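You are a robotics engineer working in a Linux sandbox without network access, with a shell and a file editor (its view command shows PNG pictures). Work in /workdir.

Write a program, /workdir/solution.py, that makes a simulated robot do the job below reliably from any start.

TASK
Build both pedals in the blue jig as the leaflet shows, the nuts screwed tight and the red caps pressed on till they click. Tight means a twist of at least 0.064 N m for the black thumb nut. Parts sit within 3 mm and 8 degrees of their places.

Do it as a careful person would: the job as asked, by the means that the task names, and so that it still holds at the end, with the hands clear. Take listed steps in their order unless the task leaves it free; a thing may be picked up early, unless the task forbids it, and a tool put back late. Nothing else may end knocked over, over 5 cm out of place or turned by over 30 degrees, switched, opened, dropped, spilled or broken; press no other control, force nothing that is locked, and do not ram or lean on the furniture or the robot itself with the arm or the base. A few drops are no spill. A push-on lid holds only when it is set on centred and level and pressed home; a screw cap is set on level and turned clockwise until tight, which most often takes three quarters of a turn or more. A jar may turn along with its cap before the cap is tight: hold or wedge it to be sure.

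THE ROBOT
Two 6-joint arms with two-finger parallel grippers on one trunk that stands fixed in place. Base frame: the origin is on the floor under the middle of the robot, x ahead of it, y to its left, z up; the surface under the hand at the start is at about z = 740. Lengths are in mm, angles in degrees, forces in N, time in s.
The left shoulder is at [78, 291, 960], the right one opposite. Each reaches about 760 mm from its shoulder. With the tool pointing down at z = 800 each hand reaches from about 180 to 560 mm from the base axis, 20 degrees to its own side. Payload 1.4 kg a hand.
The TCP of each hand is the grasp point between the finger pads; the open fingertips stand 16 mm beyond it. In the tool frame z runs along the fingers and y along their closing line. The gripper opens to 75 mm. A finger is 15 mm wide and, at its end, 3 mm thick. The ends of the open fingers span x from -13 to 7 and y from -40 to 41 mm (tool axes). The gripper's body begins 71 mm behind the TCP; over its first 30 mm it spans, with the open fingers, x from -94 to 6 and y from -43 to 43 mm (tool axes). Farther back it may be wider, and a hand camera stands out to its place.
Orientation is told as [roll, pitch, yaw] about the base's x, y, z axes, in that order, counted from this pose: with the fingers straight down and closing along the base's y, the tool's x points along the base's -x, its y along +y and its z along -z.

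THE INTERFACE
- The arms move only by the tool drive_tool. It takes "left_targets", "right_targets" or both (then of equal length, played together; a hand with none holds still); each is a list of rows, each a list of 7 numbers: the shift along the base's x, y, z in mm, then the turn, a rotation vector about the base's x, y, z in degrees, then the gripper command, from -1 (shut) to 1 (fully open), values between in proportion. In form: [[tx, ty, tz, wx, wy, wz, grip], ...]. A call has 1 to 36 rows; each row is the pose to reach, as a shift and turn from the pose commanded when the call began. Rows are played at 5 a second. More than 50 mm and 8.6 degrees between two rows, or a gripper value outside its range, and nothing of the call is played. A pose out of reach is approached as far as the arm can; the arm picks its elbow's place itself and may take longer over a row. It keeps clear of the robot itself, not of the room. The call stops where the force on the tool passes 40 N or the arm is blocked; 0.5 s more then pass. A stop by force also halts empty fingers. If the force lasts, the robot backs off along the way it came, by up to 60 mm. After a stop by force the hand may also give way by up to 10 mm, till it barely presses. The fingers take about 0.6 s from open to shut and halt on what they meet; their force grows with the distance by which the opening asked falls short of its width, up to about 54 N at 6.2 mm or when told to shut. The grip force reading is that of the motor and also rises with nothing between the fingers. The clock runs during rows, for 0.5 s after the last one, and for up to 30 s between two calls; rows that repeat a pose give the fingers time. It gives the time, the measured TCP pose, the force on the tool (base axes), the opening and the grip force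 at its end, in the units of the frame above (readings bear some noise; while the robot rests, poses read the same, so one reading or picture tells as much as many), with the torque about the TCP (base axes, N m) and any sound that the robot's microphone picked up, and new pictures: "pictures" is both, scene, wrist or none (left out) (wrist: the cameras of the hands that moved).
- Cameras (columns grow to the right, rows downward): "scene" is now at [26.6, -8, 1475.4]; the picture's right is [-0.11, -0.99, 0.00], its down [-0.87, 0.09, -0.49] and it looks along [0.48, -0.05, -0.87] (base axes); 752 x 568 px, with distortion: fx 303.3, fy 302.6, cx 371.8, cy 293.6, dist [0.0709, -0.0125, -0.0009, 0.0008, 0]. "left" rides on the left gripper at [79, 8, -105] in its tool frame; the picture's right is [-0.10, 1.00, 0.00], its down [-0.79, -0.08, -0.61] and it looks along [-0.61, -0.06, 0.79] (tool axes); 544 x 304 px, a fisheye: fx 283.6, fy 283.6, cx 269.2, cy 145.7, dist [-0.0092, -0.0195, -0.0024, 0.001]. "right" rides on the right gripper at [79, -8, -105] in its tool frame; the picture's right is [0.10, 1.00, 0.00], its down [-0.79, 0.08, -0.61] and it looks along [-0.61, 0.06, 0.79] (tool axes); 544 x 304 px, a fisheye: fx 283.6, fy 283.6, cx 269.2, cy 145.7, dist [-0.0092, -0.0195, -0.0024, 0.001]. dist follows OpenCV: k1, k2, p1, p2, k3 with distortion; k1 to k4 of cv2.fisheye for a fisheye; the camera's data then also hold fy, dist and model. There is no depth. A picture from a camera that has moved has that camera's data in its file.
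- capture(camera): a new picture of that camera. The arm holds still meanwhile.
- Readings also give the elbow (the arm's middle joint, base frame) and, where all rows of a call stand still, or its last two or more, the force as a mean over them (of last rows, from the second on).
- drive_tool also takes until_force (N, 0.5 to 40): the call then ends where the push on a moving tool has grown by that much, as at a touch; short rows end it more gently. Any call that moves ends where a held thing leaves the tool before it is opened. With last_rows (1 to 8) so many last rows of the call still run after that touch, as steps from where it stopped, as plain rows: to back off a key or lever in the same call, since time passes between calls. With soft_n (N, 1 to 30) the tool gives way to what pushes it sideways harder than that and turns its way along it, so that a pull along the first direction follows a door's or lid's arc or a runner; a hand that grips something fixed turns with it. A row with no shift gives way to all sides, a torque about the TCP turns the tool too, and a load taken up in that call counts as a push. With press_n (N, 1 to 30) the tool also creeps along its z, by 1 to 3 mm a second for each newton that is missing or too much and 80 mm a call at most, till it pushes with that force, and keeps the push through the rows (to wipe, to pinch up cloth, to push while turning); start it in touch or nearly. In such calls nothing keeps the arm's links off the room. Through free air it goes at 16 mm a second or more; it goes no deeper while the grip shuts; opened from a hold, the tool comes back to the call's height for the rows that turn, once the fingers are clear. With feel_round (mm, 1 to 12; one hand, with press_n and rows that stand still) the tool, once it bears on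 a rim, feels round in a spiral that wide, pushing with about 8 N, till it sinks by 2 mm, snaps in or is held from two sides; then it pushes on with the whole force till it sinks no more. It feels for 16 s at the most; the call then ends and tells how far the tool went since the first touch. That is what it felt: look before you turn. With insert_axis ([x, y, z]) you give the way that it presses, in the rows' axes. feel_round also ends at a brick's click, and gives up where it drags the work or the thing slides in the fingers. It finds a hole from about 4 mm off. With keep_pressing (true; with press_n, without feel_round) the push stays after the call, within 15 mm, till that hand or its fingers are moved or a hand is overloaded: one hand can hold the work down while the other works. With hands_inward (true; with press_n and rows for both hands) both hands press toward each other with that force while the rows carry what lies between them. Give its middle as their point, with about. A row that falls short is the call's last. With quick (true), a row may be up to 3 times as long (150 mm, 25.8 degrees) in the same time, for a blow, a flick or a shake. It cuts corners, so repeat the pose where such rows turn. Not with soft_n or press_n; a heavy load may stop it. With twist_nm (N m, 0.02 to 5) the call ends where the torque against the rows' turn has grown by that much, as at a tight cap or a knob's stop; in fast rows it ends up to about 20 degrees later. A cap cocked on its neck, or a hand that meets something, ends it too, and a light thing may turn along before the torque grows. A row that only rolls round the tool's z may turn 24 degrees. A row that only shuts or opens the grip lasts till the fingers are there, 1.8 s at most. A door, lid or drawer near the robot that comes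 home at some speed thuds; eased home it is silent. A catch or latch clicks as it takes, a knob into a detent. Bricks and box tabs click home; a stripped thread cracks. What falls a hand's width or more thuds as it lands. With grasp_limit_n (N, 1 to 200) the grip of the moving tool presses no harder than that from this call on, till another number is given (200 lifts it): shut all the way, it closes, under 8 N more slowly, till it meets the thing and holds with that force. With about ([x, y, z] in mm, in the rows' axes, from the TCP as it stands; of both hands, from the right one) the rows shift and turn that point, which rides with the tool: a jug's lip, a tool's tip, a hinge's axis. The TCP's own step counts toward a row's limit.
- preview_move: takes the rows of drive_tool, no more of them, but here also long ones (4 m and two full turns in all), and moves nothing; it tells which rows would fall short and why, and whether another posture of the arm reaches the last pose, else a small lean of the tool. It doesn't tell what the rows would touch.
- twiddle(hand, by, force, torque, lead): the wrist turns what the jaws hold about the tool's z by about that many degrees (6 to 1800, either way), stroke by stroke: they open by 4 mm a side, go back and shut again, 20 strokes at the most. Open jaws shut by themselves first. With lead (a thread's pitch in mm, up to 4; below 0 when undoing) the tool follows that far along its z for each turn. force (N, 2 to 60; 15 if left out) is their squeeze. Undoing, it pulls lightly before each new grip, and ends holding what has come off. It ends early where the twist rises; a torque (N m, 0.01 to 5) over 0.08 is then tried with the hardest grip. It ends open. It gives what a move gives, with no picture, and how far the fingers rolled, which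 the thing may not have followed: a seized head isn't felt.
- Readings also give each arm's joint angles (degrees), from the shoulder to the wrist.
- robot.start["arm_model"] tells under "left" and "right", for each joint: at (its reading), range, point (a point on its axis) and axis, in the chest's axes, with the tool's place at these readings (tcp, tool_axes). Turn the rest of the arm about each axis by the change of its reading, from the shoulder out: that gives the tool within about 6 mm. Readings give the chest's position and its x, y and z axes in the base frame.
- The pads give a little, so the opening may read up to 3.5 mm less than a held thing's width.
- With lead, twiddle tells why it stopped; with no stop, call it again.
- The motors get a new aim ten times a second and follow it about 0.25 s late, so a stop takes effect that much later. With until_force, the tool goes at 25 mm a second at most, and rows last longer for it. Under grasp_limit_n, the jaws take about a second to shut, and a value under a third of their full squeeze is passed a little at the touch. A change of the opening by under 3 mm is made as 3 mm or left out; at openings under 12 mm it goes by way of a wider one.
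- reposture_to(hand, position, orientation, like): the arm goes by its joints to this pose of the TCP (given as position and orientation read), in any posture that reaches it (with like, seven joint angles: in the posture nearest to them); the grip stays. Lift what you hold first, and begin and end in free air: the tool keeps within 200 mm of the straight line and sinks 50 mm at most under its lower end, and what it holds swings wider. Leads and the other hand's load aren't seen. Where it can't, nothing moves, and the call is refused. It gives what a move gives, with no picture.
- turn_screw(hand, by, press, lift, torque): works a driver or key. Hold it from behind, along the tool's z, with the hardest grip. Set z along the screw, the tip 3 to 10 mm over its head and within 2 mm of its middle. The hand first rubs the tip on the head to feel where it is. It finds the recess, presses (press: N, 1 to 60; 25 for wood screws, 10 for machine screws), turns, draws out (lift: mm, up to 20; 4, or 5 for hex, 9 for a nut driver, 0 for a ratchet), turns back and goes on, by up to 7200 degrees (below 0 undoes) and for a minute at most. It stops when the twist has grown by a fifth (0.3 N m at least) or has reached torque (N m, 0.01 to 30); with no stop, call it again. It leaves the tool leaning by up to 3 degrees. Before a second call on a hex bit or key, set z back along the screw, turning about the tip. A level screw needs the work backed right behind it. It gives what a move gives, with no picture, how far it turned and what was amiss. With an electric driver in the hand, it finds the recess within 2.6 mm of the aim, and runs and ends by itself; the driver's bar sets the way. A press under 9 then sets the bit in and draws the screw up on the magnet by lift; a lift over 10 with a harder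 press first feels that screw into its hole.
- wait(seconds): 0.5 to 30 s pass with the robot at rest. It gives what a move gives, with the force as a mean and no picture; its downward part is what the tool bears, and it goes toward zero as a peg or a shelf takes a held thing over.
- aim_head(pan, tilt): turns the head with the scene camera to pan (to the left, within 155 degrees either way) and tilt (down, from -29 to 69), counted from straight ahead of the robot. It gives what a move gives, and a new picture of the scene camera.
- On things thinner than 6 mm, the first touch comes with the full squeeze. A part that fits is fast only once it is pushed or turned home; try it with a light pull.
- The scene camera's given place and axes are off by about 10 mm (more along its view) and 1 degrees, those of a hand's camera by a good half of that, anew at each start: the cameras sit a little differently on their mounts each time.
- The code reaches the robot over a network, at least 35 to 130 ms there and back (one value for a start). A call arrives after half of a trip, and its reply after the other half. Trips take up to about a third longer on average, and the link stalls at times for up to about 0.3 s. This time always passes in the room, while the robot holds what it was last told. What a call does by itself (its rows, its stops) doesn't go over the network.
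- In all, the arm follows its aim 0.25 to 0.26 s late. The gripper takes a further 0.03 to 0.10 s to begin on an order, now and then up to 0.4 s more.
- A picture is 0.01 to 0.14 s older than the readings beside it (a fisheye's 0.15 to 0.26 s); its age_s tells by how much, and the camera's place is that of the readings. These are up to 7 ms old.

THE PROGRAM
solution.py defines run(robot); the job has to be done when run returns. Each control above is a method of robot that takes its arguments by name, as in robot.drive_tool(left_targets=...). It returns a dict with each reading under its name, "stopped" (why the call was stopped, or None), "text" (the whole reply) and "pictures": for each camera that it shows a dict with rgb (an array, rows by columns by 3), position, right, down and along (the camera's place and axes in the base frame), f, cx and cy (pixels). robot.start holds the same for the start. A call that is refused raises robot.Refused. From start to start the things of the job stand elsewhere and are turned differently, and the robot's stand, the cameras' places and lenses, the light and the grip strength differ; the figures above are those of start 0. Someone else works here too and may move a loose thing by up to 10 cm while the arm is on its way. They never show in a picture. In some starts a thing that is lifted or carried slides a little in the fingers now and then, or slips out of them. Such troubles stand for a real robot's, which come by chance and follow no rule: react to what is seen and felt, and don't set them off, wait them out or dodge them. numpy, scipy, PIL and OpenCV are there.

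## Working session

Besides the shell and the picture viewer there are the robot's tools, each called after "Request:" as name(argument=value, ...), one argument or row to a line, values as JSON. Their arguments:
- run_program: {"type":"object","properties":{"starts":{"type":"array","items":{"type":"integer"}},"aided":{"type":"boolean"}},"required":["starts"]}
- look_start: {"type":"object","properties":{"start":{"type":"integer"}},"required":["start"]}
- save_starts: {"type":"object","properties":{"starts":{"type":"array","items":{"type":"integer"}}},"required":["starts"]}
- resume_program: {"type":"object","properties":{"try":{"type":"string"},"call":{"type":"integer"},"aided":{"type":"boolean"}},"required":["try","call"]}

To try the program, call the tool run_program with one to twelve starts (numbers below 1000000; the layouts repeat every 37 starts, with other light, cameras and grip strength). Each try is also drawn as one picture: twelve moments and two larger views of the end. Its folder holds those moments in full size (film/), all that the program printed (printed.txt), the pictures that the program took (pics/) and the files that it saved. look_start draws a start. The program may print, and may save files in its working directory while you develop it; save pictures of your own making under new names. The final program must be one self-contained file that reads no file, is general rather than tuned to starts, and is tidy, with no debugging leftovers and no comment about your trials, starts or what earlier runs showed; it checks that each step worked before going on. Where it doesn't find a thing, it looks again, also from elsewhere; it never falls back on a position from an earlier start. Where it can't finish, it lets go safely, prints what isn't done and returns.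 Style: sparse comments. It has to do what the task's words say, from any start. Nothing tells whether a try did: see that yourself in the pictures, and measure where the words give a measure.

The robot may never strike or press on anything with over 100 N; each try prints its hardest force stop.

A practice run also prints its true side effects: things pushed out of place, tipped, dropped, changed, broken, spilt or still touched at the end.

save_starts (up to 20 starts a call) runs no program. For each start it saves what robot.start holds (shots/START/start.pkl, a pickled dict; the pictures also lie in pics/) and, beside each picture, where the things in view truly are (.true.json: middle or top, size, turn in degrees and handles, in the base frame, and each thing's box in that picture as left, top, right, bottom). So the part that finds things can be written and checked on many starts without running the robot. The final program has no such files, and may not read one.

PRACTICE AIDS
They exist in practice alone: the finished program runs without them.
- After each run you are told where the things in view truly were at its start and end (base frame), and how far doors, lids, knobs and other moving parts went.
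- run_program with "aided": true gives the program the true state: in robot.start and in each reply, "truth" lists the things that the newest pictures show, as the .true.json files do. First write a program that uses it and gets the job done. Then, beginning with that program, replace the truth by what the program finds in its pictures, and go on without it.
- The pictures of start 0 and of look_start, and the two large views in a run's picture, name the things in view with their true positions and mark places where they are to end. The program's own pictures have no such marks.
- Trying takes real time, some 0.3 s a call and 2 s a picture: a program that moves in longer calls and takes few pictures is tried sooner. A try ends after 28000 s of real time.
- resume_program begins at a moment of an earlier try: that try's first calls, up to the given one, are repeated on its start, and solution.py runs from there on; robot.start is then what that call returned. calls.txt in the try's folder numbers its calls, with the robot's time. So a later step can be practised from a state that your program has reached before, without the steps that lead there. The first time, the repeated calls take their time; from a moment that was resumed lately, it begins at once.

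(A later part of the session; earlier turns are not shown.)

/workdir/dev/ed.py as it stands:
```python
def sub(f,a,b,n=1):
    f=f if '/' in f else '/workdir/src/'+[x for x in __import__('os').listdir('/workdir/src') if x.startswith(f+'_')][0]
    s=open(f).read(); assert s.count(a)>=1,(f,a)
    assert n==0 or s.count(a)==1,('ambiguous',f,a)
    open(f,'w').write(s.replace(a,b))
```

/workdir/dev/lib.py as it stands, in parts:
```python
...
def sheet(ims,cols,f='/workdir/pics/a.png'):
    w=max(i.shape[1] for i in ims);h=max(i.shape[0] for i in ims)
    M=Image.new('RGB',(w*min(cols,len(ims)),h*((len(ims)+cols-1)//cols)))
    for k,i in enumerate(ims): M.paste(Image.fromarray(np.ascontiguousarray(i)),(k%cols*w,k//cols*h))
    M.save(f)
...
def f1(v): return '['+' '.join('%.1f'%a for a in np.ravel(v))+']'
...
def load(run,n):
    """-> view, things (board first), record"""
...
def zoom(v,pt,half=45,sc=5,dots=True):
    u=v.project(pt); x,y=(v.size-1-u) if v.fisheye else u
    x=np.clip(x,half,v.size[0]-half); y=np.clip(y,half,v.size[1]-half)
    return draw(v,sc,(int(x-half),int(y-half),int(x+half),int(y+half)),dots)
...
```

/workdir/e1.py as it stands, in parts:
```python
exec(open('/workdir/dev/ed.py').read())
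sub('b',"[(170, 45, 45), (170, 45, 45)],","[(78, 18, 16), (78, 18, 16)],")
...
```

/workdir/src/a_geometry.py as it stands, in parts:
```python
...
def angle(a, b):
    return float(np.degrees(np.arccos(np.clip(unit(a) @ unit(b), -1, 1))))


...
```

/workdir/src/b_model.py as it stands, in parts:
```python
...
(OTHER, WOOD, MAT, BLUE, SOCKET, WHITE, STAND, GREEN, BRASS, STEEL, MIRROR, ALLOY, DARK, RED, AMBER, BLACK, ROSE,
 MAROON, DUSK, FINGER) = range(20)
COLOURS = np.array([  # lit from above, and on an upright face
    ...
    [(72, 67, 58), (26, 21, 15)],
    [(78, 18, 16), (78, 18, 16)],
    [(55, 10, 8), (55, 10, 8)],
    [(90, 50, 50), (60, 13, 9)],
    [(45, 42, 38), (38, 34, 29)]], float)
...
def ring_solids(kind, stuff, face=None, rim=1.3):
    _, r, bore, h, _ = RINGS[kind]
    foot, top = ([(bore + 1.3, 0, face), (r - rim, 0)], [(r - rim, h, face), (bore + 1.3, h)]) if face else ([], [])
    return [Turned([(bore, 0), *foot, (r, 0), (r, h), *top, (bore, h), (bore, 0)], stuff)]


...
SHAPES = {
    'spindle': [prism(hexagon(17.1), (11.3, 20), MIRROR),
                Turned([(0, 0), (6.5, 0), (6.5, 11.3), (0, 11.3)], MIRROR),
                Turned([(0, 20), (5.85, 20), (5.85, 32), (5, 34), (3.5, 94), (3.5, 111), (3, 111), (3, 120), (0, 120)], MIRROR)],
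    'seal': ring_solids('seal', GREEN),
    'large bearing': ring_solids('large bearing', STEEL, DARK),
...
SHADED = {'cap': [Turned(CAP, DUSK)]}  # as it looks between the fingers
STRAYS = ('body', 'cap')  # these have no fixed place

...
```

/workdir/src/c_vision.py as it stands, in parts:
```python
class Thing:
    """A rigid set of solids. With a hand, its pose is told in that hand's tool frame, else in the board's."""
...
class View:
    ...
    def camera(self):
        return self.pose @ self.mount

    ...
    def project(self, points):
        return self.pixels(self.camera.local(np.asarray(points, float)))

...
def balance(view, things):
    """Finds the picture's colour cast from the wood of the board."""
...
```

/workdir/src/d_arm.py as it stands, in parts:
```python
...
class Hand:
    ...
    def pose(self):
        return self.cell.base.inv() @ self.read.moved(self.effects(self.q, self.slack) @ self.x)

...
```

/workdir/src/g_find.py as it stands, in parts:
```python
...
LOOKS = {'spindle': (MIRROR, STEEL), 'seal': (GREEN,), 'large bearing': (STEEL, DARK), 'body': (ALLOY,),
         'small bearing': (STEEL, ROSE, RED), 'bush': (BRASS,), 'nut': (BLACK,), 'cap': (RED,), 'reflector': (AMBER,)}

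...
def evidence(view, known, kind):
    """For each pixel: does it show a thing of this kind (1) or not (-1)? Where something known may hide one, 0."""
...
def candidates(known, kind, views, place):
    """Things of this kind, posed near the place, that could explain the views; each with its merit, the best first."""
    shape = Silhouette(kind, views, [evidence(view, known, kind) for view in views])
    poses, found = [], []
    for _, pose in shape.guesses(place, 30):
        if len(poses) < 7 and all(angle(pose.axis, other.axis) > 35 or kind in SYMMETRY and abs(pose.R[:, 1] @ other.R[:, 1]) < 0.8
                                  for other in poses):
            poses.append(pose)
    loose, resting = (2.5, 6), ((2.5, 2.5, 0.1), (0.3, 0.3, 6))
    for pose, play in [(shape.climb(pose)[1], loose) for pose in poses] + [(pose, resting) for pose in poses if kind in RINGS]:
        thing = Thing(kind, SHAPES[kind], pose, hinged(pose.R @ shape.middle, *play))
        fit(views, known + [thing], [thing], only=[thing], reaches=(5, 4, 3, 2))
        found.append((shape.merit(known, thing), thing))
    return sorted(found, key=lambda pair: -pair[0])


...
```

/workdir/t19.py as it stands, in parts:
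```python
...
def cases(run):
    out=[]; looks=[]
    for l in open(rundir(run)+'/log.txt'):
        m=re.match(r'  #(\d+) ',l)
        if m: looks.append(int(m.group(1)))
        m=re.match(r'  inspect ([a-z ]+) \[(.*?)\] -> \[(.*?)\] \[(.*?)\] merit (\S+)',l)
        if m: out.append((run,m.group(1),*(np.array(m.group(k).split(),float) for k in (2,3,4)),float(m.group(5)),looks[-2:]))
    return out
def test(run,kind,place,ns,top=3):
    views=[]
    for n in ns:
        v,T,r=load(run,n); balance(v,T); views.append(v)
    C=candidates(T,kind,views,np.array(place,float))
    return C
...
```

```bash
cd /workdir; cat src/d_arm.py
```

```text
DOWN = np.diag([-1.0, 1.0, -1.0])
FULL_GAP = 75.0
SPARE = 4.5  # room between an open finger and the part


class Trouble(Exception):
    """A step did not work."""
    def __init__(self, text): super().__init__(text); say('  raised:', text) #DEV


def attitude(heading, tilt):
    """Tool axes for fingers that point down, tilted toward the heading; the camera trails behind."""
    return turn(Z, heading) @ turn(Y, -tilt) @ DOWN


def spin(axis, angles, v):
    c, s = np.cos(angles)[:, None], np.sin(angles)[:, None]
    return v * c + np.cross(axis, v) * s + (v @ axis)[..., None] * axis * (1 - c)


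def sweep(axis, a, b):
    return np.arctan2(np.cross(a, b) @ axis, (a * b).sum(-1) - (a @ axis) * (b @ axis))


def camera_pose(picture):
    return Pose(picture['position'], square(np.array([picture['right'], picture['down'], picture['along']]).T))


class Arm:
    """Kinematics in the base frame; joint angles are in radians."""

    def __init__(self, model, chest):
        moving = [k for k, (low, high) in enumerate(model['range']) if high > low]
        self.at, self.range = np.radians(model['at'])[moving], np.radians(model['range'])[moving]
        self.points, self.axes = chest @ np.array(model['point'])[moving], unit(np.array(model['axis'])[moving]) @ chest.R.T
        self.tool = chest @ Pose(model['tcp'], square(np.array(model['tool_axes']).T))
        self.wrist = self.points[5] + self.axes[5] * ((self.points[4] - self.points[5]) @ self.axes[5])

    def forward(self, q):
        link, points, axes = Pose(), [], []
        for point, axis, change in zip(self.points, self.axes, q - self.at):
            points.append(link @ point)
            axes.append(link.R @ axis)
            link = link @ Pose().turned(rot(axis * change), point)
        return link @ self.tool, np.array(points), np.array(axes)

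    def inverse(self, p, R):
        """Joint angles for many poses at once, and for each joint the degrees left to its limit."""
        a, P = self.axes, self.points
        G = R @ self.tool.R.T
        wrist = p + G @ (self.wrist - self.tool.p) - P[0]
        d0 = sweep(a[0], self.wrist - P[0], wrist)
        roll, side = spin(a[0], -d0, G @ a[5]), spin(a[0], -d0, G @ a[4])
        u, v = a[1] @ a[5], a[1] @ np.cross(a[4], a[5])
        d4 = np.arcsin(np.clip(roll @ a[1] * np.sign(v) / np.hypot(u, v), -1, 1)) - np.arctan(u / v)
        pitch = sweep(a[1], spin(a[4], d4, a[5]), roll)
        d5 = sweep(a[5], a[4], spin(a[4], -d4, spin(a[1], -pitch, side)))
        span = P[0] + spin(a[0], -d0, wrist) - spin(a[1], pitch, self.wrist - P[3]) - P[1]
        upper, fore = P[2] - P[1], P[3] - P[2]
        lengths = np.linalg.norm(upper) * np.linalg.norm(fore)
        bend = np.arccos(np.clip(((span * span).sum(1) - upper @ upper - fore @ fore) / (2 * lengths), -1, 1))
        bent = sweep(a[1], upper, fore)
        d2 = np.sign(bent) * bend - bent
        d1 = sweep(a[1], upper + spin(a[1], d2, fore), span)
        q = wrap(self.at + np.c_[d0, d1, d2, pitch - d1 - d2, d4, d5] - self.range.mean(1), 2 * np.pi) + self.range.mean(1)
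        room = np.degrees(np.minimum(q - self.range[:, 0], self.range[:, 1] - q))
        room[:, 2] = np.minimum(room[:, 2], np.degrees(bend) - 16)
        room[:, 0] = np.minimum(room[:, 0], (np.hypot(wrist[:, 0], wrist[:, 1]) - 90) / 3)
        return q, room

    def joints(self, pose):
        return self.inverse(pose.p[None], pose.R[None])[0][0]


class Hand:
    """One arm. A Kalman filter, fed by pictures, tells how the true pose differs from the one that the motors read."""

    SPREADS = np.r_[np.radians([1.2, 1.2, 1.2, 2, 2, 2, 0, 0.08, 0.12, 0.5, 0.5, 0, 0, 0, 0, 0.3, 0.3, 0, 0.08]),
                    10, 10, 6, np.radians([0.5, 0.5, 1.3, 0.12, 0.12, 0.2, 0.35, 0.3, 0.25])]
    BACKLASH = np.radians(0.15)
    STIFFNESS = np.array([450, 420, 250, 45, 45, 45]) * 1000.0  # N mm per radian

    def __init__(self, cell, side):
        self.cell, self.robot, self.side = cell, cell.robot, side
        start = self.robot.start
        self.arm = Arm(start['arm_model'][side], Pose(start['chest position'], square(np.array(start['chest axes']).T)))
        self.x, self.P = np.zeros(len(self.SPREADS)), np.diag(self.SPREADS ** 2)
        self.x[18] = self.BACKLASH
        self.q, self.slack, self.parked, self.sounds = None, 0.0, False, ''
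        self.load, self.width = None, 0.0
        self.hear(start)
        self.sent, self.opening = self.read, FULL_GAP
        self.lens = self.mount = self.read.inv() @ camera_pose(start['pictures'][side])
        self.shapes = {}

    def hear(self, reply):
        roll, pitch, yaw = reply[self.side + '_orientation']
        self.gap, self.force = reply[self.side + '_finger_gap'], np.array(reply[self.side + '_contact_force'])
        self.sounds += str(reply.get('heard') or '')
        self.note(Pose(reply[self.side + '_position'], turn(Z, yaw) @ turn(Y, pitch) @ turn(X, roll) @ DOWN))

    def note(self, read):
        q = self.arm.joints(read)
        if self.q is not None:
            self.slack = float(np.clip(self.slack + (q - self.q)[0] / max(self.x[18], self.BACKLASH / 3), -1, 1))
            keep = np.ones(len(self.x))
            keep[-6:] = 0.9 * np.exp(-np.abs(q - self.q) / np.radians(12))
            self.x, self.P = self.x * keep, self.P * np.outer(keep, keep) + np.diag((1 - keep ** 2) * self.SPREADS ** 2)
        self.read, self.q = read, q

    def effects(self, q, slack):
        """How joint offsets, sag, backlash, the board's place and free play each move the tool."""
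        tool, points, axes = self.arm.forward(q)
        J = np.vstack([np.cross(axes, tool.p - points).T, axes.T])
        masses = [((points[1] + points[2]) / 2, 12, 2), ((points[2] + points[3]) / 2, 10, 3), (points[3], 4, 3),
                  (points[5], 4, 5), ((points[5] + tool.p) / 2, 6, 6)]
        torque = sum(weight / 1000 * (np.cross(at - points, -Z) * axes).sum(1) * (np.arange(6) < carriers)
                     for at, weight, carriers in masses)
        return np.hstack([J, J * (torque - (0, 9, 4.5, 0.3, 0, 0)), J * np.tanh(torque / 0.1), -J[:, :1] * slack,
                          lever(tool.p - self.cell.base.p), J])

    @property
    def pose(self):
        return self.cell.base.inv() @ self.read.moved(self.effects(self.q, self.slack) @ self.x)

    @property
    def frame(self):
        """The board's pose as this arm finds it."""
        return self.cell.base.moved(-self.x[19:25])

    @property
    def lag(self):
        return (self.read.p - self.sent.p) @ self.cell.base.R

    def doubt(self):
        H = both(self.cell.base.R.T) @ self.effects(self.q, self.slack)
        return H, H @ self.P @ H.T + spread(0.25, 0.08)

    def learn(self, pose, cov):
        H, S = self.doubt()
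        K = self.P @ H.T @ np.linalg.inv(S)
        self.x = self.x + K @ pose.minus(self.pose)
        self.P = self.P - K @ (S - cov) @ K.T
        self.P = (self.P + self.P.T) / 2

    def aims(self, poses, loose):
        """The readings at which the hand truly has these poses; if loose, the base motor stands in the middle of its play."""
        slack, error, aims = self.slack, self.effects(self.q, self.slack) @ self.x, []
        link = self.q[0] - slack * self.x[18]
        for pose in poses:
            true = self.cell.base @ pose
            for k in range(3):
                q = self.arm.joints(true.moved(-error))
                if k == 1:
                    change = q[0] - slack * self.x[18] - link
                    link += change
                    slack = 0.0 if loose else np.sign(change) if abs(change) > np.radians(0.03) else 0.6 * slack
                error = self.effects(q, slack) @ self.x
            aims.append(true.moved(-error))
        return aims

    def pressing(self, pose, force):
        """The pose to ask for so that the soft arm, held up at this pose, presses straight down with that force."""
        tool, points, axes = self.arm.forward(self.arm.joints(self.cell.base @ pose))
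        J = both(self.cell.base.R.T) @ np.vstack([np.cross(axes, tool.p - points).T, axes.T])
        return pose.moved(-force * J @ (J[2] / self.STIFFNESS))

    def drive(self, poses, gap=None, pace=25.0, trim=0.0, dwell=1, loose=False, **options):
        """Goes through these true poses, `pace` mm a row. `trim` is the share of the arm's lag that is made up for."""
        self.opening = self.opening if gap is None else gap
        self.parked = False
        origin = self.sent.moved(trim * self.read.minus(self.sent))
        rows, last = [], origin
        for aim in self.aims(poses, loose) or [origin]:
            step = aim.minus(last)
            count = int(max(np.linalg.norm(step[:3]) / pace, np.degrees(np.linalg.norm(step[3:])) / 8.4)) + 1
            rows += [last.moved(step * (k + 1) / count) for k in range(count)]
            last = aim
        rows += [last] * dwell
        grip = float(np.clip(2 * self.opening / FULL_GAP - 1, -1, 1))
        for k in range(0, len(rows), 36):
            steps = [row.minus(origin) for row in rows[k:k + 36]]
            targets = [[*map(float, np.r_[step[:3], np.degrees(step[3:])]), grip] for step in steps]
            reply = self.robot.drive_tool(**{self.side + '_targets': targets}, **options)
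            self.hear(reply)
            origin = rows[k:k + 36][-1]
            self.sent = self.read if reply['stopped'] else origin
            if reply['stopped']:
                say('  STOP', reply['stopped'][:150]) #DEV
                break
        if self.load is not None:
            self.check_hold(reply)
        return reply

    def check_hold(self, reply):
        if reply['stopped']:
            self.hear(self.robot.wait(seconds=1))
        if self.gap < 0.65 * self.width:
            part = self.release()
            part.trusted = False
            raise Trouble('the %s slipped out of the fingers' % part.kind)

    def release(self):
        part, self.load = self.load, None
        part.solids = SHAPES[part.kind]
        part.put(where(part), spread(1.5, 3))
        self.drive([], self.width + 2 * SPARE + 1, dwell=3)
        return part

    def reach(self, p, R, margin=6):
        """For poses in the board's frame: joint angles, and a cost that is endless out of reach."""
        q, room = self.arm.inverse(self.frame @ p, self.frame.R @ R)
        return q, np.where(room.min(1) > margin, np.maximum(0, 1 - room / 28) ** 2 @ (3, 3, 9, 3, 3, 3), np.inf)

    def reaches(self, pose, margin=6):
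        return np.isfinite(self.reach(pose.p[None], pose.R[None], margin)[1][0])

    def shape(self, gap):
        gap = round(gap)
        if gap not in self.shapes:
            self.shapes[gap] = Bulk(hand_solids(gap, self.lens))
        return self.shapes[gap]

    def body(self):
        body = Thing('hand', hand_solids(self.gap, self.lens))
        body.hand, body.trusted = self, False
        return body

    def fingers(self):
        fingers = Thing('fingers', finger_solids(self.gap))
        fingers.hand, fingers.trusted = self, False
        return fingers

    def view(self):
        picture = self.robot.capture(camera=self.side)['pictures'][self.side]
        view = View(picture, self.pose, self.mount, self.doubt()[1], self)
        view.riders = [self.fingers()]
        return view

    def calibrate(self, picture):
        """Finds where the camera truly sits from the outline of the open fingers."""
        view = View(picture, Pose(), self.mount, None, self)
        fingers = self.fingers()
        fingers.cov, fingers.trusted = spread(5, 0.35), True
        backdrop = Thing('backdrop', [box((-3000, 3000), (-3000, 3000), (60, 70), OTHER, False)])
        search(view, [fingers, backdrop], fingers, bright=True)
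        found = fit([view], [fingers], [fingers], reaches=(5, 3, 2, 2), start=[Pose()], noise=0.4)
        if found > 0.5:
            self.mount = fingers.pose.inv() @ self.mount
        return found
```

```bash
cd /workdir; cat src/e_plan.py; cat dev/hooks.py
```

```text
SYMMETRY = {'spindle': 60, 'body': 180, 'reflector': 180}


class Bulk:
    """Convex blocks that move together."""

    def __init__(self, blocks):
        self.blocks = blocks
        most = max(len(block.planes) for block in blocks)
        self.planes = np.stack([np.resize(block.planes, (most, 4)) for block in blocks], 1).astype(np.float32)
        self.skin = np.vstack([block.skin(15) for block in blocks] + [block.corners for block in blocks])

    def carrying(self, thing, pose):
        corners = [(x, y, z) for x, y, z in itertools.product(*zip(thing.skin.min(0), thing.skin.max(0)))]
        return Bulk(self.blocks + [Block(pose @ corners, OTHER)])


class Room:
    """What a hand must keep clear of."""

    def __init__(self, things):
        self.points = np.vstack([where(thing) @ thing.skin for thing in things])
        self.slabs = [(where(thing), solid) for thing in things for solid in thing.solids if solid.radius > 100]

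    def clearance(self, pose, bulk, most=20.0):
        skin = pose @ bulk.skin
        near = self.points[((self.points > skin.min(0) - most) & (self.points < skin.max(0) + most)).all(1)]
        gaps = [solid.distance(at.local(skin)).min() for at, solid in self.slabs]
        if len(near):
            local = np.vstack([pose.local(near).T, np.ones(len(near))]).astype(np.float32)
            gaps.append((bulk.planes @ local).max(0).min())
        return float(min([most, *gaps]))


class Grip:
    """The tool's pose in a part's frame when it holds the part at a point, `depth` along the fingers."""

    def __init__(self, point, R, width, depth, cost, aside=0.3):
        self.pose = Pose(point - R @ (aside, 0, depth), R)
        self.point, self.width, self.cost = np.array(point, float), width, cost
        self.opening = min(FULL_GAP, width + 2 * SPARE)
        self.shallow = cost >= 3  # taken with the fingertips on the ground


def ring_grip(kind, tilt, below, cost, aside=0.3):
    """A grip whose fingertips end `below` the ring's foot."""
    _, r, _, h, _ = RINGS[kind]
    corner = (6.3 - abs(aside)) * abs(np.sin(np.radians(tilt)))
    depth = 14 - (h / 2 + below - corner) / np.cos(np.radians(tilt))
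    return Grip(Z * h / 2, attitude(0, tilt), 2 * r, np.clip(depth, 5, 10 if below > 0 else 14), cost, aside)


def grips_for(kind):
    upright, around = range(-55, 56, 5), range(-140, 141, 5)
    slanted = [t for t in around if 30 < abs(t) < 95]  # for a long part that lies flat
    if kind in RINGS:
        return [ring_grip(kind, t, 3, 0) for t in upright] + [ring_grip(kind, t, -1.3, 3, np.clip(t / 3, -4, 4)) for t in upright]
    if kind == 'spindle':
        grips = [Grip(Z * z, attitude(a, t), width, 5, cost) for a in range(0, 60, 10) for t in upright
                 for z, width, cost in ((60, 8.9, 0), (98, 6.9, 0.7))]
        return grips + [Grip(Z * z, attitude(a, t), width, 11.5, 4 + abs(z - 55) / 15, -2 * np.sign(t)) for a in range(0, 60, 10)
                        for t in slanted for z, width in ((40, 9.7), (60, 8.9), (82, 7.6))]
    if kind == 'reflector':
        grips = [Grip(Z * 53, attitude(a, t), width, 8, cost) for t in upright for a, width, cost in ((0, 6.6, 0), (90, 13.7, 0.5))]
        return grips + [Grip(Z * 51 - turn(Z, a) @ X * 3.3 * np.sign(t), attitude(a, t), width, depth, 3) for t in slanted
                        for a, width, depth in ((0, 6.6, 8), (90, 13.7, 12 if abs(t) < 70 else 10))]
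    if kind == 'cap':
        grips = [Grip(Z * z, attitude(0, t), 26, depth, cost + extra) for t in around
                 for z, cost in ((15, 0), (7, 2), (20, 2)) for depth, extra in ((5, 0), (9, 0.7), (12, 2.5))]
        return grips + [Grip(Z * 13.5, turn(X, a) @ attitude(0, t), 27, depth, cost) for a in (90, -90) for t in (0, 5, 10)
                        for depth, cost in ((6, 2), (13, 3.5), (18, 6))]
    grips = [Grip(Z * 71, attitude(a, t), 25.8, depth, cost) for a in range(0, 180, 15) for t in around
             for depth, cost in ((7, 0), (10, 0.7), (12.5, 3))]
    grips += [Grip(Z * z, attitude(a, t), 20.2, depth, 0.3 + abs(a) / 20 + cost) for z in (24, 36, 46) for a in (-30, -15, 0, 15, 30)
              for t in around if abs(t) > 35 for depth, cost in ((8, 0), (11.5, 2))]
    for y in (-36.6, 36.6):
        grips += [Grip((0, y, 56), attitude(90, t), 19.3, 6, 1.5) for t in around]
        grips += [Grip((0, y, z), attitude(0, t), 13, 6, 2.5) for z in (24, 46) for t in around if abs(t) > 35]
        grips += [Grip((0, y, 34.9), turn(X, a) @ attitude(0, t), 61.8, 7, 2) for a in (90, -90) for t in range(0, 360, 10)]
    return grips


@functools.lru_cache(None)
def grips_of(kind):
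    own = Room([Thing(kind, SHAPES[kind])])
    fingers = functools.lru_cache(None)(lambda gap: Bulk(finger_blocks(gap, 1)))
    return [grip for grip in grips_for(kind) if own.clearance(grip.pose, fingers(grip.opening)) > 1.5]


class Stop:
    """A place where a part is taken or left: it moves upright over `rise`, and is let go at one of the heights in `drops`.
    The last carry may only begin at a stop that is ready. A stop without a rise is the hand that holds the part."""

    def __init__(self, pose, rise, drops=(0.0,), cost=0.0, ready=True, room=None, drop_cost=0.04):
        self.pose, self.rise, self.drops, self.cost, self.ready, self.room = pose, rise, drops, cost, ready, room
        self.drop_cost = drop_cost


class Leg:
    """One carry: which hand, which grip, the part's pose at both ends, and the open hand's way in and out."""

    def __init__(self, router, start, end, cost):
        _, self.hand, self.grip, self.source = router.parts(*start)
        self.stop, _, _, self.target = router.parts(*end)
        self.approach, (self.drop, self.retreat) = router.checked[start][1], router.checked[end]
        self.cost = cost


def awkwardness(R):
    """A hand sees best, and sags least, when it points down with a slight tilt."""
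    tilt = np.degrees(np.arctan2(-R[:, 2, 0], -R[:, 2, 2])) - 12
    return (tilt / np.where(tilt > 0, 24, 40)) ** 2 + 12 * R[:, 2, 1] ** 2


class Router:
    """Finds the cheapest carries that take a part to a goal, setting it down on the way where one grip cannot do."""

    def __init__(self, hands, grips, part, room, start, goals, spots=()):
        self.hands, self.grips, self.room, self.stops = hands, grips, room, [start, *goals, *spots]
        self.own, self.goals = Room([Thing(part.kind, SHAPES[part.kind])]), 1 + len(goals)
        self.turns = [Pose(R=turn(Z, a)) for a in range(0, 360, SYMMETRY.get(part.kind, 15))]
        if part.kind in RINGS or part.kind == 'reflector':
            self.turns += [spun @ Pose(Z * part.skin[:, 2].max(), turn(X, 180)) for spun in self.turns]
        held = [[spun @ grip.pose for spun in self.turns] for grip in grips]
        p, R = np.array([[h.p for h in row] for row in held]), np.array([[h.R for h in row] for row in held])
        self.cost = np.full((len(self.stops), len(hands)) + p.shape[:2], np.inf, np.float32)
        for n, stop in enumerate(self.stops):
            if stop.rise is None:
                self.cost[n] = 0
                continue
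            at, axes = stop.pose @ p, stop.pose.R @ R
            usable = (axes[..., 2, 2] < -0.55) & (np.abs(axes[..., 2, 1]) < 0.6)
            at, axes = at[usable], axes[usable]
            for h, hand in enumerate(hands):
                low, high = (hand.reach(at + Z * z, axes)[1] for z in (stop.drops[0], stop.rise + 12))
                self.cost[n, h][usable] = awkwardness(axes) + (low + high) / 2 + stop.cost
        for (h, hand), (g, grip) in itertools.product(enumerate(hands), enumerate(grips)):
            self.cost[0, h, g] += 2 * sum(used is hand and alike(grip, other) for used, other in part.tried)
        self.cost += np.array([grip.cost for grip in grips], np.float32)[:, None] / 2
        self.cost = self.cost.reshape(len(self.stops), -1, len(self.turns))
        self.useful = np.flatnonzero(np.isfinite(self.cost).any(2).sum(0) > 1)
        self.cost = self.cost[:, self.useful]
        self.best, self.checked = self.cost.min(2), {}

    def parts(self, n, k, s):
        h, g = divmod(self.useful[k], len(self.grips))
        return self.stops[n], self.hands[h], self.grips[g], self.stops[n].pose @ self.turns[s]

    def way_out(self, hand, pose, grip):
        """The shift that takes the open hand clear of the part itself: upward if it can, else back along the fingers."""
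        tool = pose @ grip.pose
        for way in (Z, -tool.axis):
            for length in range(8, 130, 8):
                gap = self.own.clearance(grip.pose.shifted(way @ pose.R * length), hand.shape(grip.opening))
                if gap < 1 or not hand.reaches(tool.shifted(way * length)):
                    break
                if gap > 7 and length >= 24:
                    return way * length

    def check(self, n, k, s):
        stop, hand, grip, pose = self.parts(n, k, s)
        if stop.rise is None:
            self.checked[n, k, s] = 0, None
            return
        room, bulk, tool = stop.room or self.room, hand.shape(grip.opening), pose @ grip.pose
        penalty, way = np.inf, None
        for drop in stop.drops:
            gap = room.clearance(tool.shifted(Z * drop), bulk)
            if drop == stop.drops[-1] or min(gap, room.clearance(tool.shifted(Z * drop), hand.shape(grip.width))) > 2:
                way = self.way_out(hand, pose.shifted(Z * drop), grip) if gap > -0.5 else None
                break
        if way is not None:
            shifts = [Z * z for z in np.arange(drop + 8, stop.rise + 30, 16)] + [Z * drop + way * t for t in (0.5, 1)]
            above = min(room.clearance(tool.shifted(shift), bulk) for shift in shifts)
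            if above > 2:
                penalty = 1.5 * (1 - min(gap, 5) / 5) ** 2 + 6 * max(0, 1 - gap) + 2 * (1 - min(above, 10) / 10) ** 2
                penalty += stop.drop_cost * (drop - stop.drops[0])
        self.checked[n, k, s] = drop, way
        self.cost[n, k, s] += penalty
        self.best[n, k] = self.cost[n, k].min()

    def cheapest(self, most_legs):
        """The cost and the chain of (stop, grip) pairs, as far as the checks made so far allow."""
        unready = np.array([0 if stop.ready else np.inf for stop in self.stops], np.float32)
        fetched = np.where(np.arange(len(self.stops)) == 0, 0, np.inf).astype(np.float32)  # to get the part to each stop
        finish, layers, best = self.best[1:self.goals].min(0), [], (np.inf, [])
        for count in range(most_legs):
            at = np.flatnonzero(np.isfinite(fetched))
            if not len(at):
                break
            holding = fetched[at, None] + self.best[at]
            total = holding + unready[at, None] + finish
            m, k = np.unravel_index(total.argmin(), total.shape)
            if total[m, k] < best[0]:
                chain = [(at[m], k), (1 + self.best[1:self.goals, k].argmin(), k)]
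                for before, held in reversed(layers):
                    n = chain[0][0]
                    g = (held.min(0) + self.best[n]).argmin()
                    chain = [(before[held[:, g].argmin()], g), (n, g)] + chain
                best = float(total[m, k]), chain
            if count < most_legs - 1:
                layers.append((at, holding))
                fetched = (holding.min(0) + self.best).min(1) + 3
                fetched[:self.goals] = np.inf
        return best

    def legs(self, most_legs=1):
        for _ in range(4000 if len(self.useful) else 0):
            cost, chain = self.cheapest(most_legs)
            chain = [(n, k, int(self.cost[n, k].argmin())) for n, k in chain]
            unchecked = {key for key in chain if key not in self.checked}
            if not unchecked:
                return [Leg(self, start, end, cost) for start, end in zip(chain[::2], chain[1::2])]
            for key in unchecked:
                self.check(*key)
        return []


def alike(a, b):
    difference = a.pose.minus(b.pose)
    return np.linalg.norm(a.point - b.point) < 5 and np.degrees(np.linalg.norm(difference[3:])) < 18


def crossing(hand, a, b, bulge, room, bulk, margin):
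    """The poses between two, by the joints and with a bulge; None unless they keep the margin from the room."""
    qa, qb = (hand.reach(pose.p[None], pose.R[None])[0][0] for pose in (a, b))
    count = int(max(np.linalg.norm(a.p - b.p) / 12, np.degrees(np.abs(qa - qb).max()) / 4, np.abs(bulge).max() / 1.2)) + 1
    base, floors, path = hand.frame.inv(), [room.clearance(pose, bulk) - 0.5 for pose in (a, b)], {}
    for k in sorted(range(1, count), key=lambda k: -(k & -k)):
        t = k / count
        pose = path[k] = base @ hand.arm.forward(qa + t * (qb - qa) + np.radians(bulge) * np.sin(np.pi * t))[0]
        needed = min(margin, *(floor + 0.2 * np.linalg.norm(pose.p - end.p) for floor, end in zip(floors, (a, b))))
        if room.clearance(pose, bulk) < needed or bulge.any() and 0.15 < t < 0.85 and not hand.reaches(pose):
            return None
    return [path[k] for k in range(2, count - 1, 2)]


def free_path(hand, goal, room, bulk):
    """Poses that lead to the goal clear of the room: up, across by the joints, and down."""
    ends = []
    for pose in (hand.pose, goal):
        least, lifts = min(room.clearance(pose, bulk), 3) - 0.5, [pose]
        for z in range(15, 181, 15):
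            lifted = pose.shifted(Z * z)
            if not hand.reaches(lifted) or room.clearance(lifted, bulk) < least:
                break
            lifts.append(lifted)
        ends.append(lifts)
    steps = [{min(k, len(lifts) - 1) for k in (0, 2, 4, 7, 10, 12)} for lifts in ends]
    plain = np.array([(0, out - up, -out, 0, 0, 0) for up in (0, 15, 30, 50) for out in (0, 12)], float)
    wild = np.random.default_rng(0).normal(0, 20, (40, 6))
    for margin, bulges in ((14, plain), (7, plain), (7, wild)):
        for i, j, bulge in sorted(itertools.product(*steps, bulges), key=lambda way: 15 * (way[0] + way[1]) + 4 * np.abs(way[2]).sum()):
            a, b = ends[0][i], ends[1][j]
            path = crossing(hand, a, b, bulge, room, bulk, margin)
            if path is not None:
                return [a] * (2 if i else 0) + path + [b] * (2 if j else 0) + [goal]
    raise Trouble('no free way for the %s hand' % hand.side)
import pickle, time as _time
LOG=[]; _T0=_time.time()
def f1(v): return '['+' '.join('%.1f'%a for a in np.ravel(v))+']'
def f6(e): return f1(e[:3])+f1(np.degrees(e[3:]))
def say(*a):
    with open('log.txt','a') as f: print(*a,file=f)
def note(tag,hand,view,expected,found,free,poses):
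    n=len(LOG); cell=hand.cell
    rec=dict(n=n,side=hand.side,png=cv2.imencode('.png',view.rgb)[1],lens=(view.f,view.c,view.dist,view.fisheye),pose=(view.pose.p,view.pose.R),expected=(expected.p,expected.R),mount=(view.mount.p,view.mount.R),cov=view.cov,gap=hand.gap,
        read=(hand.read.p,hand.read.R),q=hand.q,slack=hand.slack,base=(cell.base.p,cell.base.R),found=found,call=cell.robot.n,
        parts=[(t.kind,t.pose.p,t.pose.R,t.hand is not None,t.trusted,t in free,t.cov,poses[free.index(t)].p if t in free else None,poses[free.index(t)].R if t in free else None) for t in cell.parts if t.trusted],
        stats=[(t.kind,t.done,t.shown,t.found) for t in cell.parts if t.trusted])
    LOG.append(n); pickle.dump(rec,open('look_%03d.pkl'%n,'wb'))
    say('  #%d c%d %s %d %.2f e%s'%(n,cell.robot.n,hand.side[0],len(view.miss),found,f6(view.pose.minus(expected))),*['| %s %d %.2f d%s'%(t.kind,t.shown,t.found,f6(t.pose.minus(p))) for t,p in zip(free,poses)])
class Counted:
    def __init__(s,robot,n=0,start=None): s._r=robot; s.time=0; s.n=n; s.start=start or robot.start; s.Refused=robot.Refused; s.spent={}
    def __getattr__(s,name):
        f=getattr(s._r,name)
        def call(**k):
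            t0=_time.time(); s.n+=1; s.last=f(**k); s.time=s.last.get('time',s.time); s.spent[name]=s.spent.get(name,0)+_time.time()-t0
            with open('replies.pkl','ab') as o: pickle.dump((s.n,name,k,{a:b for a,b in s.last.items() if a not in('pictures',)}),o)
            for l in s.last.get('text','').split('\n'):
                if any(w in l for w in('heard','out of reach','leant','left the')): say('  TEXT c%d'%s.n,l[:200])
            return s.last
        return call
import io as _io, sys as _sys
class _P(pickle.Pickler):
    def persistent_id(s,o):
        if isinstance(o,Counted): return ('robot',)
        if isinstance(o,type) and o.__name__=='Refused': return ('refused',)
        if isinstance(o,type) and globals().get(o.__name__) is o: return ('class',o.__name__)
        if isinstance(o,list):
            for k,v in SHAPES.items():
                if o is v: return ('shape',k)
    def reducer_override(s,o):
        if isinstance(o,(Block,Turned)): o.outlines={}
        if isinstance(o,Hand): o.shapes={}
        return NotImplemented
def stamp(c): return '(c%d t%.0f r%.0f)'%(c.robot.n,c.robot.time,_time.time()-_T0)
def checkpoint(c,extra=None):
    n=c.robot.n
    with open('state_%03d.pkl'%n,'wb') as f: _P(f).dump((n,len(LOG),c,extra))
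    say('== checkpoint',stamp(c),{k:round(v) for k,v in c.robot.spent.items()})
def resume(robot):
    import base64,zlib
    r=Counted(robot)
    class U(pickle.Unpickler):
        def persistent_load(s,p): return r if p[0]=='robot' else robot.Refused if p[0]=='refused' else globals()[p[1]] if p[0]=='class' else SHAPES[p[1]]
    r.n,k,c,extra=U(_io.BytesIO(zlib.decompress(base64.b64decode(STATE)))).load()
    LOG.extend(range(k)); r.last=robot.start
    c.board=Thing('board',board_solids())
    return c
def hd(R): return '(%d,%d)'%(round(np.degrees(np.arctan2(-R[0,1],R[1,1]))),round(np.degrees(np.arctan2(-R[2,0],-R[2,2]))))
def show(l): return '%s%s%s g%s d%.0f to%s'%(l.hand.side[0],hd((l.source@l.grip.pose).R),hd((l.target@l.grip.pose).R),f1(l.grip.point[1:]),l.drop,f1(l.target.p[:2]))
def st(hand,r=None): return 'gap %.1f F%s lag%s'%(hand.gap,f1(hand.force),f1(hand.lag))
```

```bash
cd /workdir; export OMP_NUM_THREADS=1; cat > t20.py <<'E'
exec(open('/workdir/dev/lib.py').read())
ims=[]
for run,ns,p in (('024_start0',(106,107),(100,119,3)),('024_start13',(128,129),(62,-161,3))):
    for n in ns:
        v,T,r=load(run,n); balance(v,T)
        ev=evidence(v,T,'small bearing')
        a=zoom(v,np.array(p,float),30,6,False)
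        u=v.project(np.array(p,float)+(0,0,3)).astype(int)
        print(run,n,v.cast, np.linalg.norm(v.camera.p-p))
        print(v.rgb[u[1],u[0]-16:u[0]+17:1].T)
        rgb=v.rgb; v.rgb=np.clip(127+127*ev[...,None]*np.ones(3),0,255).astype(np.uint8)
        ims+=[a,zoom(v,np.array(p,float),30,6,False)]
sheet(ims,4)
E
python3 t20.py
```

```text
024_start0 106 [ 0.13  0.   -0.02] 225.3364032347162
[[175 172 169 172 194 238 200 169 190 221 152 101  85  93  99  98  98  92  81 106 173 206 193 179 177 161 144 131 138 144 145 144 140]
 [143 143 142 149 171 197 125  70 103 170 128  87  71  75  81  81  80  75  66  88 136 135  87  65  88 107 114 109 116 120 119 119 116]
 [103 103 105 117 147 182 114  61  93 159 116  71  53  55  59  59  59  56  48  72 123 124  76  54  78  93  93  81  83  87  87  86  82]]
024_start0 107 [ 0.02  0.01 -0.01] 222.1540827302381
[[112 111 106 104 105 103 109 136 132 129 134 155 185 100  47  37  41  45  51  49  45  63 110 152 168 144 146 186 184 149 130 131 133]
 [ 92  90  87  85  86  85  93 110  82  55  57  97 153  85  38  29  32  35  42  41  38  52  94 116 102  56  62 130 152 128 110 108 110]
 [ 65  65  61  59  62  64  76  98  75  50  52  88 143  75  27  17  20  22  27  25  23  39  82 107  95  48  53 119 134 104  81  78  78]]
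024_start13 128 [-0.17  0.03  0.02] 230.68861170725157
[[ 97  95  93  91  90  96 125 129 131 154 180 134  81  51  52  55  52  50  41  36  76 135 176 150 142 156 159 152 148 153 157 159 160]
 [ 77  75  74  72  70  76  94  73  56  81 127 104  65  40  41  43  40  39  31  25  61 106 121  72  59  95 122 127 124 127 130 131 132]
 [ 52  50  49  49  50  58  79  62  47  73 119  95  54  27  26  28  25  24  18  14  51  96 111  63  50  83 105 102  93  93  95  95  96]]
024_start13 129 [-0.2   0.02  0.01] 228.7672705210978
[[117 118 116 111 107 135 207 236 201 143 154 205 147  70  33  39  41  41  39  33  62 149 230 234 170 136 177 209 143 126 131 132 133]
 [ 93  96  93  89  87 118 190 209 154  79  92 162 124  58  23  28  30  30  29  24  53 137 208 194 111  74 129 178 120 102 106 106 108]
 [ 64  68  65  61  61  97 176 200 147  72  86 157 121  55  18  21  20  20  19  15  47 132 203 190 105  67 119 165 101  76  77  76  75]]
```

View /workdir/pics/a.png

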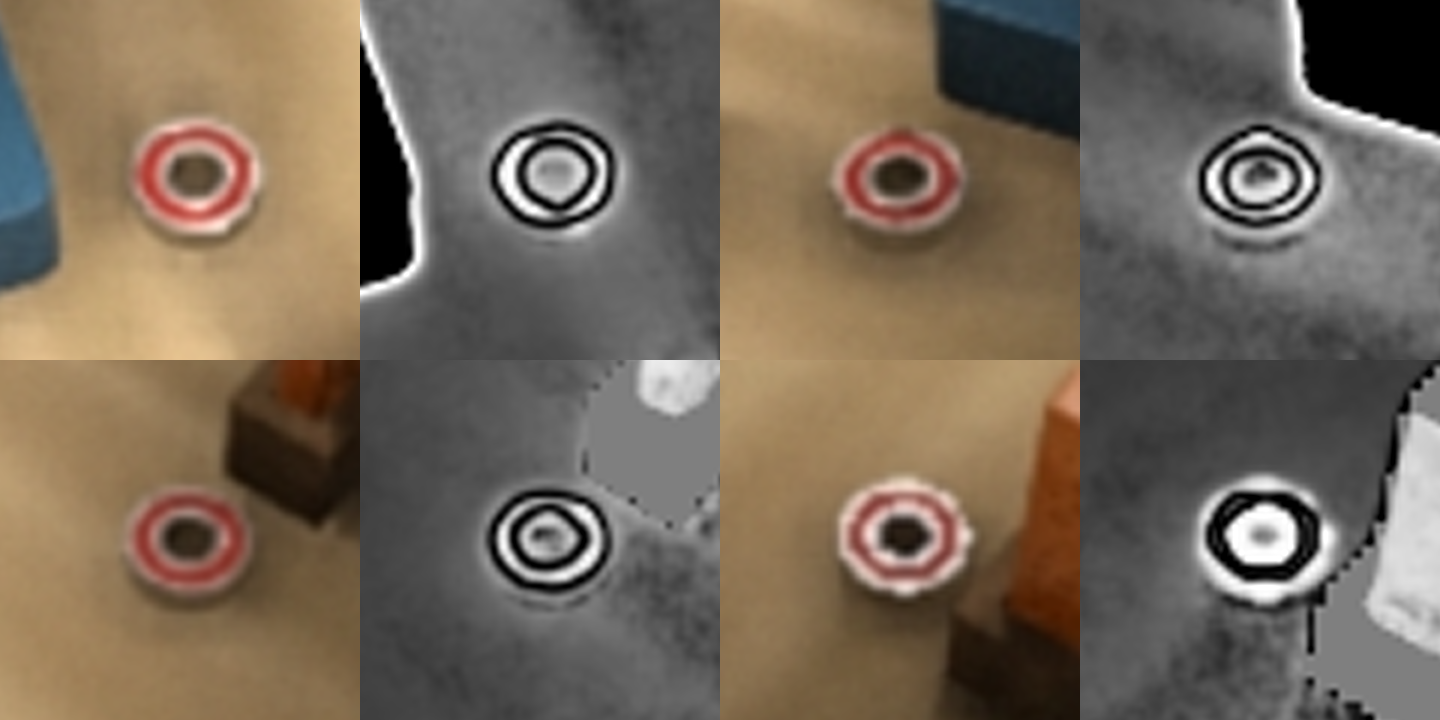

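```bash
cd /workdir; export OMP_NUM_THREADS=1; python3 - <<'E'
exec(open('/workdir/dev/ed.py').read())
sub('b',""" MAROON, DUSK, FINGER) = range(20)""",""" PINK, MAROON, DUSK, FINGER) = range(21)""")
sub('b',"""    [(78, 18, 16), (78, 18, 16)],
""","""    [(78, 18, 16), (78, 18, 16)],
    [(185, 125, 112), (150, 70, 62)],
""")
sub('b',"""STRAYS = (""","""LIT = {**SHAPES, 'small bearing': ring_solids('small bearing', STEEL, PINK, 0.9)}  # as they look in the open
STRAYS = (""")
sub('g',"(STEEL, ROSE, RED)","(STEEL, ROSE, PINK, RED)")
sub('g',"thing = Thing(kind, SHAPES[kind], pose, hinged","thing = Thing(kind, LIT[kind], pose, hinged")
E
python3 t19.py 2>&1 | grep -A4 small
```

```text
024_start0 small bearing (100, 119, 3) 1.0s
    0.93 [99.1 119.2 3.0] [0.0 0.0 1.0] (0.50 0.90 0.05) 31
    0.70 [98.9 119.0 2.2] [-0.1 -0.1 1.0] (0.30 0.90 0.07) 18
    0.51 [97.6 119.2 8.7] [-0.7 -0.7 -0.1] (0.29 0.77 0.12) 43
    0.49 [97.0 119.1 8.8] [-0.7 -0.7 -0.2] (0.26 0.78 0.12) 46
024_start13 small bearing (62, -161, 3) 1.1s
    0.84 [62.2 -161.5 3.0] [0.0 -0.0 1.0] (0.47 0.87 0.08) 25
    0.74 [61.0 -162.8 4.2] [0.3 0.3 0.9] (0.50 0.84 0.13) 35
    0.31 [59.3 -162.9 8.5] [0.2 1.0 0.0] (0.20 0.72 0.16) 37
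    0.30 [59.3 -162.8 8.5] [-0.2 -1.0 -0.0] (0.19 0.71 0.16) 37
024_start0 small bearing (183, -139, 9) 1.1s
    0.56 [183.2 -138.1 7.6] [-0.0 -1.0 0.0] (0.33 0.80 0.13) 37
    0.56 [183.3 -138.2 7.4] [0.0 1.0 0.0] (0.31 0.82 0.12) 37
    0.52 [183.1 -138.0 7.2] [0.2 1.0 0.2] (0.27 0.78 0.11) 44
    0.45 [182.3 -140.0 8.5] [-0.1 -1.0 0.0] (0.23 0.73 0.11) 37
024_start0 small bearing None 1.1s
    0.33 [161.4 -96.2 28.5] [-0.3 0.9 -0.1] (0.00 0.87 0.10) 12
    0.29 [157.0 -96.3 31.9] [0.9 0.5 -0.1] (0.04 0.79 0.05) 10
    0.28 [161.5 -96.1 28.4] [0.3 -0.9 0.1] (0.00 0.87 0.11) 10
    0.27 [161.0 -95.8 29.4] [-0.4 -0.9 0.0] (0.00 0.92 0.09) 6
024_start4 small bearing None 1.1s
    0.19 [168.1 -89.8 24.3] [0.1 0.1 1.0] (0.00 0.54 0.07) 2
    0.18 [168.0 -88.0 23.0] [0.0 -0.0 1.0] (0.00 0.43 0.04) 4
    -0.05 [161.7 -86.8 27.5] [1.0 -0.2 -0.0] (0.10 -0.09 0.05) 4
    -0.07 [161.7 -86.8 27.5] [-1.0 0.2 0.0] (0.10 -0.09 0.06) 4
024_start19 small bearing None 1.1s
    -0.15 [160.1 -71.8 26.4] [0.2 -1.0 0.0] (0.00 -0.12 0.03) 3
    -0.15 [160.1 -71.8 26.4] [-0.2 1.0 -0.0] (0.00 -0.12 0.03) 3
    -0.30 [160.3 -67.6 21.9] [-0.1 0.0 1.0] (0.00 0.05 0.04) 3
    -0.43 [153.3 -71.1 26.0] [0.7 -0.7 0.3] (0.00 -0.21 0.07) 7
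```

```bash
cd /workdir; export OMP_NUM_THREADS=1; python3 - <<'E'
exec(open('/workdir/dev/ed.py').read())
sub('b',"ring_solids('small bearing', STEEL, PINK, 0.9)}","ring_solids('small bearing', STEEL, RED, 0.9)}")
E
python3 t19.py 2>&1 | grep -A3 small
```

```text
024_start0 small bearing (100, 119, 3) 1.1s
    0.71 [99.1 119.3 3.0] [0.0 -0.0 1.0] (0.37 0.90 0.10) 64
    0.57 [99.2 119.0 2.4] [-0.1 -0.1 1.0] (0.33 0.90 0.15) 56
    0.29 [98.5 119.9 6.8] [-0.7 -0.7 -0.1] (0.13 0.89 0.19) 63
--
024_start13 small bearing (62, -161, 3) 1.1s
    0.43 [62.2 -161.4 3.0] [0.0 0.0 1.0] (0.23 0.87 0.17) 61
    0.40 [61.1 -162.5 4.3] [0.3 0.2 0.9] (0.26 0.88 0.19) 59
    0.14 [60.4 -165.1 8.5] [-1.0 0.2 -0.0] (0.09 0.71 0.19) 49
--
024_start0 small bearing (183, -139, 9) 1.1s
    0.53 [183.3 -139.1 7.3] [-0.0 -1.0 0.0] (0.29 0.76 0.10) 52
    0.49 [182.3 -139.5 8.5] [-0.1 -1.0 -0.0] (0.20 0.77 0.08) 47
    0.48 [183.3 -139.1 7.3] [0.0 1.0 -0.0] (0.23 0.76 0.10) 59
--
024_start0 small bearing None 1.1s
    0.40 [161.5 -96.1 28.4] [0.3 -0.9 0.1] (0.00 0.87 0.06) 7
    0.35 [161.4 -96.2 28.5] [-0.3 0.9 -0.1] (0.00 0.87 0.09) 9
    0.24 [161.6 -97.0 28.5] [0.3 -1.0 0.0] (0.00 0.76 0.11) 8
--
024_start4 small bearing None 1.1s
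    0.11 [168.0 -88.0 23.0] [0.0 0.0 1.0] (0.00 0.43 0.08) 8
    0.06 [168.1 -89.8 24.3] [0.1 0.1 1.0] (0.00 0.54 0.13) 9
    -0.05 [161.7 -86.8 27.5] [1.0 -0.2 -0.0] (0.10 -0.09 0.05) 4
--
024_start19 small bearing None 1.1s
    -0.24 [160.1 -71.8 26.4] [0.2 -1.0 0.0] (0.00 -0.12 0.07) 2
    -0.24 [160.1 -71.8 26.4] [-0.2 1.0 -0.0] (0.00 -0.12 0.07) 2
    -0.43 [153.3 -71.1 26.0] [0.7 -0.7 0.3] (0.00 -0.21 0.07) 7
```

```bash
cd /workdir; export OMP_NUM_THREADS=1; cat > t21.py <<'E'
exec(open('/workdir/t19.py').read().split("if __name__")[0])
for run in sys.argv[1:]:
    for (run,kind,place,p,ax,m,ns) in cases(run):
        if kind not in STRAYS: continue
        C=test(run,kind,place,ns)
        mm,t=C[0]
        turned=[(a,angle(o.pose.axis,t.pose.axis)) for a,o in C[1:]]
        lead=mm-max([a for a,b in turned if b>25],default=-9)
        print(run,kind,f1(p),f1(ax),'%.2f'%m,'| now d%.1f a%.1f merit %.2f lead %.2f shown %d'%(np.linalg.norm(t.pose.p-p),angle(t.pose.axis,ax),mm,lead,t.shown),flush=True)
E
ls runs | tail -30; python3 t21.py 021_start47 021_start52 021_start60 021_start56
```

```text
017_start15
017_start16
017_start2
017_start25
017_start3
017_start32
017_start7
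017_start8
018_start32
019_start0
019_start1
019_start19
019_start4
020_start1
020_start13
020_start19
020_start4
021_start47
021_start52
021_start56
021_start60
022_start0
022_start13
022_start19
022_start4
023_start0
024_start0
024_start13
024_start19
024_start4
021_start47 body [172.3 223.9 14.0] [-0.8 0.6 0.2] 0.70 | now d0.0 a3.9 merit 0.70 lead 0.34 shown 535
021_start47 body [172.3 223.8 14.0] [-0.8 0.6 0.2] 0.65 | now d0.3 a3.9 merit 0.64 lead 0.37 shown 623
021_start47 body [172.3 223.8 14.0] [-0.8 0.6 0.2] 0.69 | now d0.4 a3.6 merit 0.68 lead 0.40 shown 528
021_start47 body [29.2 -348.3 -10.9] [0.0 0.0 1.0] 0.39 | now d0.1 a0.1 merit 0.39 lead 0.50 shown 422
021_start47 body [29.9 -347.8 -11.7] [-0.0 0.0 1.0] 0.53 | now d0.1 a0.1 merit 0.47 lead 0.55 shown 456
021_start47 cap [232.0 97.6 0.6] [1.0 -0.0 0.0] 0.90 | now d0.1 a0.4 merit 0.90 lead 0.58 shown 118
021_start47 cap [38.2 -262.3 0.2] [-0.0 0.0 1.0] 1.36 | now d0.0 a1.1 merit 1.36 lead 0.66 shown 93
021_start47 body [149.8 166.7 0.2] [-0.0 -0.0 1.0] 0.73 | now d0.0 a0.3 merit 0.73 lead 0.67 shown 508
021_start47 cap [149.0 154.7 11.9] [0.0 1.0 0.0] 1.34 | now d0.3 a0.9 merit 1.35 lead 0.47 shown 95
021_start47 cap [45.8 250.6 0.1] [-0.0 0.0 1.0] 1.38 | now d0.0 a0.6 merit 1.37 lead 0.59 shown 92
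021_start52 body [203.8 181.2 13.6] [0.3 -1.0 0.0] 0.83 | now d0.1 a1.5 merit 0.83 lead 0.76 shown 296
021_start52 body [163.4 -323.7 7.6] [-0.5 -0.9 -0.1] 0.86 | now d0.1 a2.3 merit 0.86 lead 0.06 shown 420
021_start52 body [163.4 -323.9 7.6] [-0.5 -0.9 -0.1] 0.94 | now d0.2 a1.9 merit 1.07 lead 0.18 shown 373
021_start52 cap [238.3 39.5 -12.3] [0.0 0.0 1.0] 1.09 | now d0.0 a1.7 merit 1.09 lead 0.61 shown 65
021_start52 cap [141.1 -184.3 0.1] [-0.0 0.0 1.0] 1.34 | now d0.1 a0.5 merit 1.34 lead 0.44 shown 88
021_start52 body [89.6 105.1 43.5] [-0.9 0.5 0.0] 0.89 | now d0.0 a1.0 merit 0.89 lead 0.12 shown 460
021_start52 body [177.5 -263.0 0.2] [-0.0 -0.0 1.0] 0.38 | now d0.0 a0.3 merit 0.38 lead 0.70 shown 502
021_start52 body [177.5 -262.9 0.2] [-0.0 -0.0 1.0] 0.45 | now d0.5 a0.7 merit 0.51 lead 0.52 shown 414
021_start52 cap [50.7 0.2 0.2] [0.0 0.0 1.0] 1.41 | now d0.0 a1.1 merit 1.40 lead 0.45 shown 93
021_start52 body [94.4 -71.9 12.8] [-1.0 -0.0 0.0] 0.61 | now d0.0 a1.1 merit 0.61 lead 0.16 shown 547
021_start52 body [55.8 -125.2 0.3] [-0.0 -0.0 1.0] 0.42 | now d0.0 a0.3 merit 0.42 lead 0.58 shown 520
021_start52 body [55.8 -125.2 0.3] [-0.0 -0.0 1.0] 0.46 | now d0.1 a0.4 merit 0.50 lead 0.58 shown 413
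021_start60 body [232.0 102.4 0.8] [0.9 -0.3 0.0] 0.58 | now d0.1 a1.8 merit 0.58 lead 0.12 shown 460
021_start60 body [180.5 -290.0 -0.1] [0.0 0.0 1.0] 0.72 | now d0.1 a0.4 merit 0.72 lead 0.79 shown 458
021_start60 cap [-48.7 -337.0 -11.5] [-0.0 0.0 1.0] 1.28 | now d0.1 a2.2 merit 1.28 lead 0.61 shown 78
021_start60 cap [175.7 266.7 -0.1] [0.0 0.0 1.0] 1.41 | now d0.1 a1.1 merit 1.41 lead 0.55 shown 92
021_start60 body [69.4 34.1 12.4] [-0.5 -0.9 0.0] 0.60 | now d0.1 a1.3 merit 0.60 lead 0.18 shown 569
021_start60 body [54.8 -70.6 0.1] [0.0 -0.0 1.0] 0.52 | now d0.1 a0.3 merit 0.52 lead 0.72 shown 526
021_start56 body [214.9 149.7 -0.2] [0.0 0.0 1.0] 0.80 | now d0.1 a0.2 merit 0.79 lead 0.61 shown 556
021_start56 body [55.1 -39.2 0.0] [-0.0 0.0 1.0] 0.62 | now d0.0 a0.2 merit 0.63 lead 0.68 shown 523
021_start56 cap [-55.8 -330.9 -12.5] [-0.0 0.0 1.0] 1.05 | now d0.0 a0.6 merit 1.05 lead 0.41 shown 69
021_start56 cap [50.1 51.5 0.1] [-0.0 0.0 1.0] 1.34 | now d0.1 a1.5 merit 1.34 lead 0.57 shown 89
```

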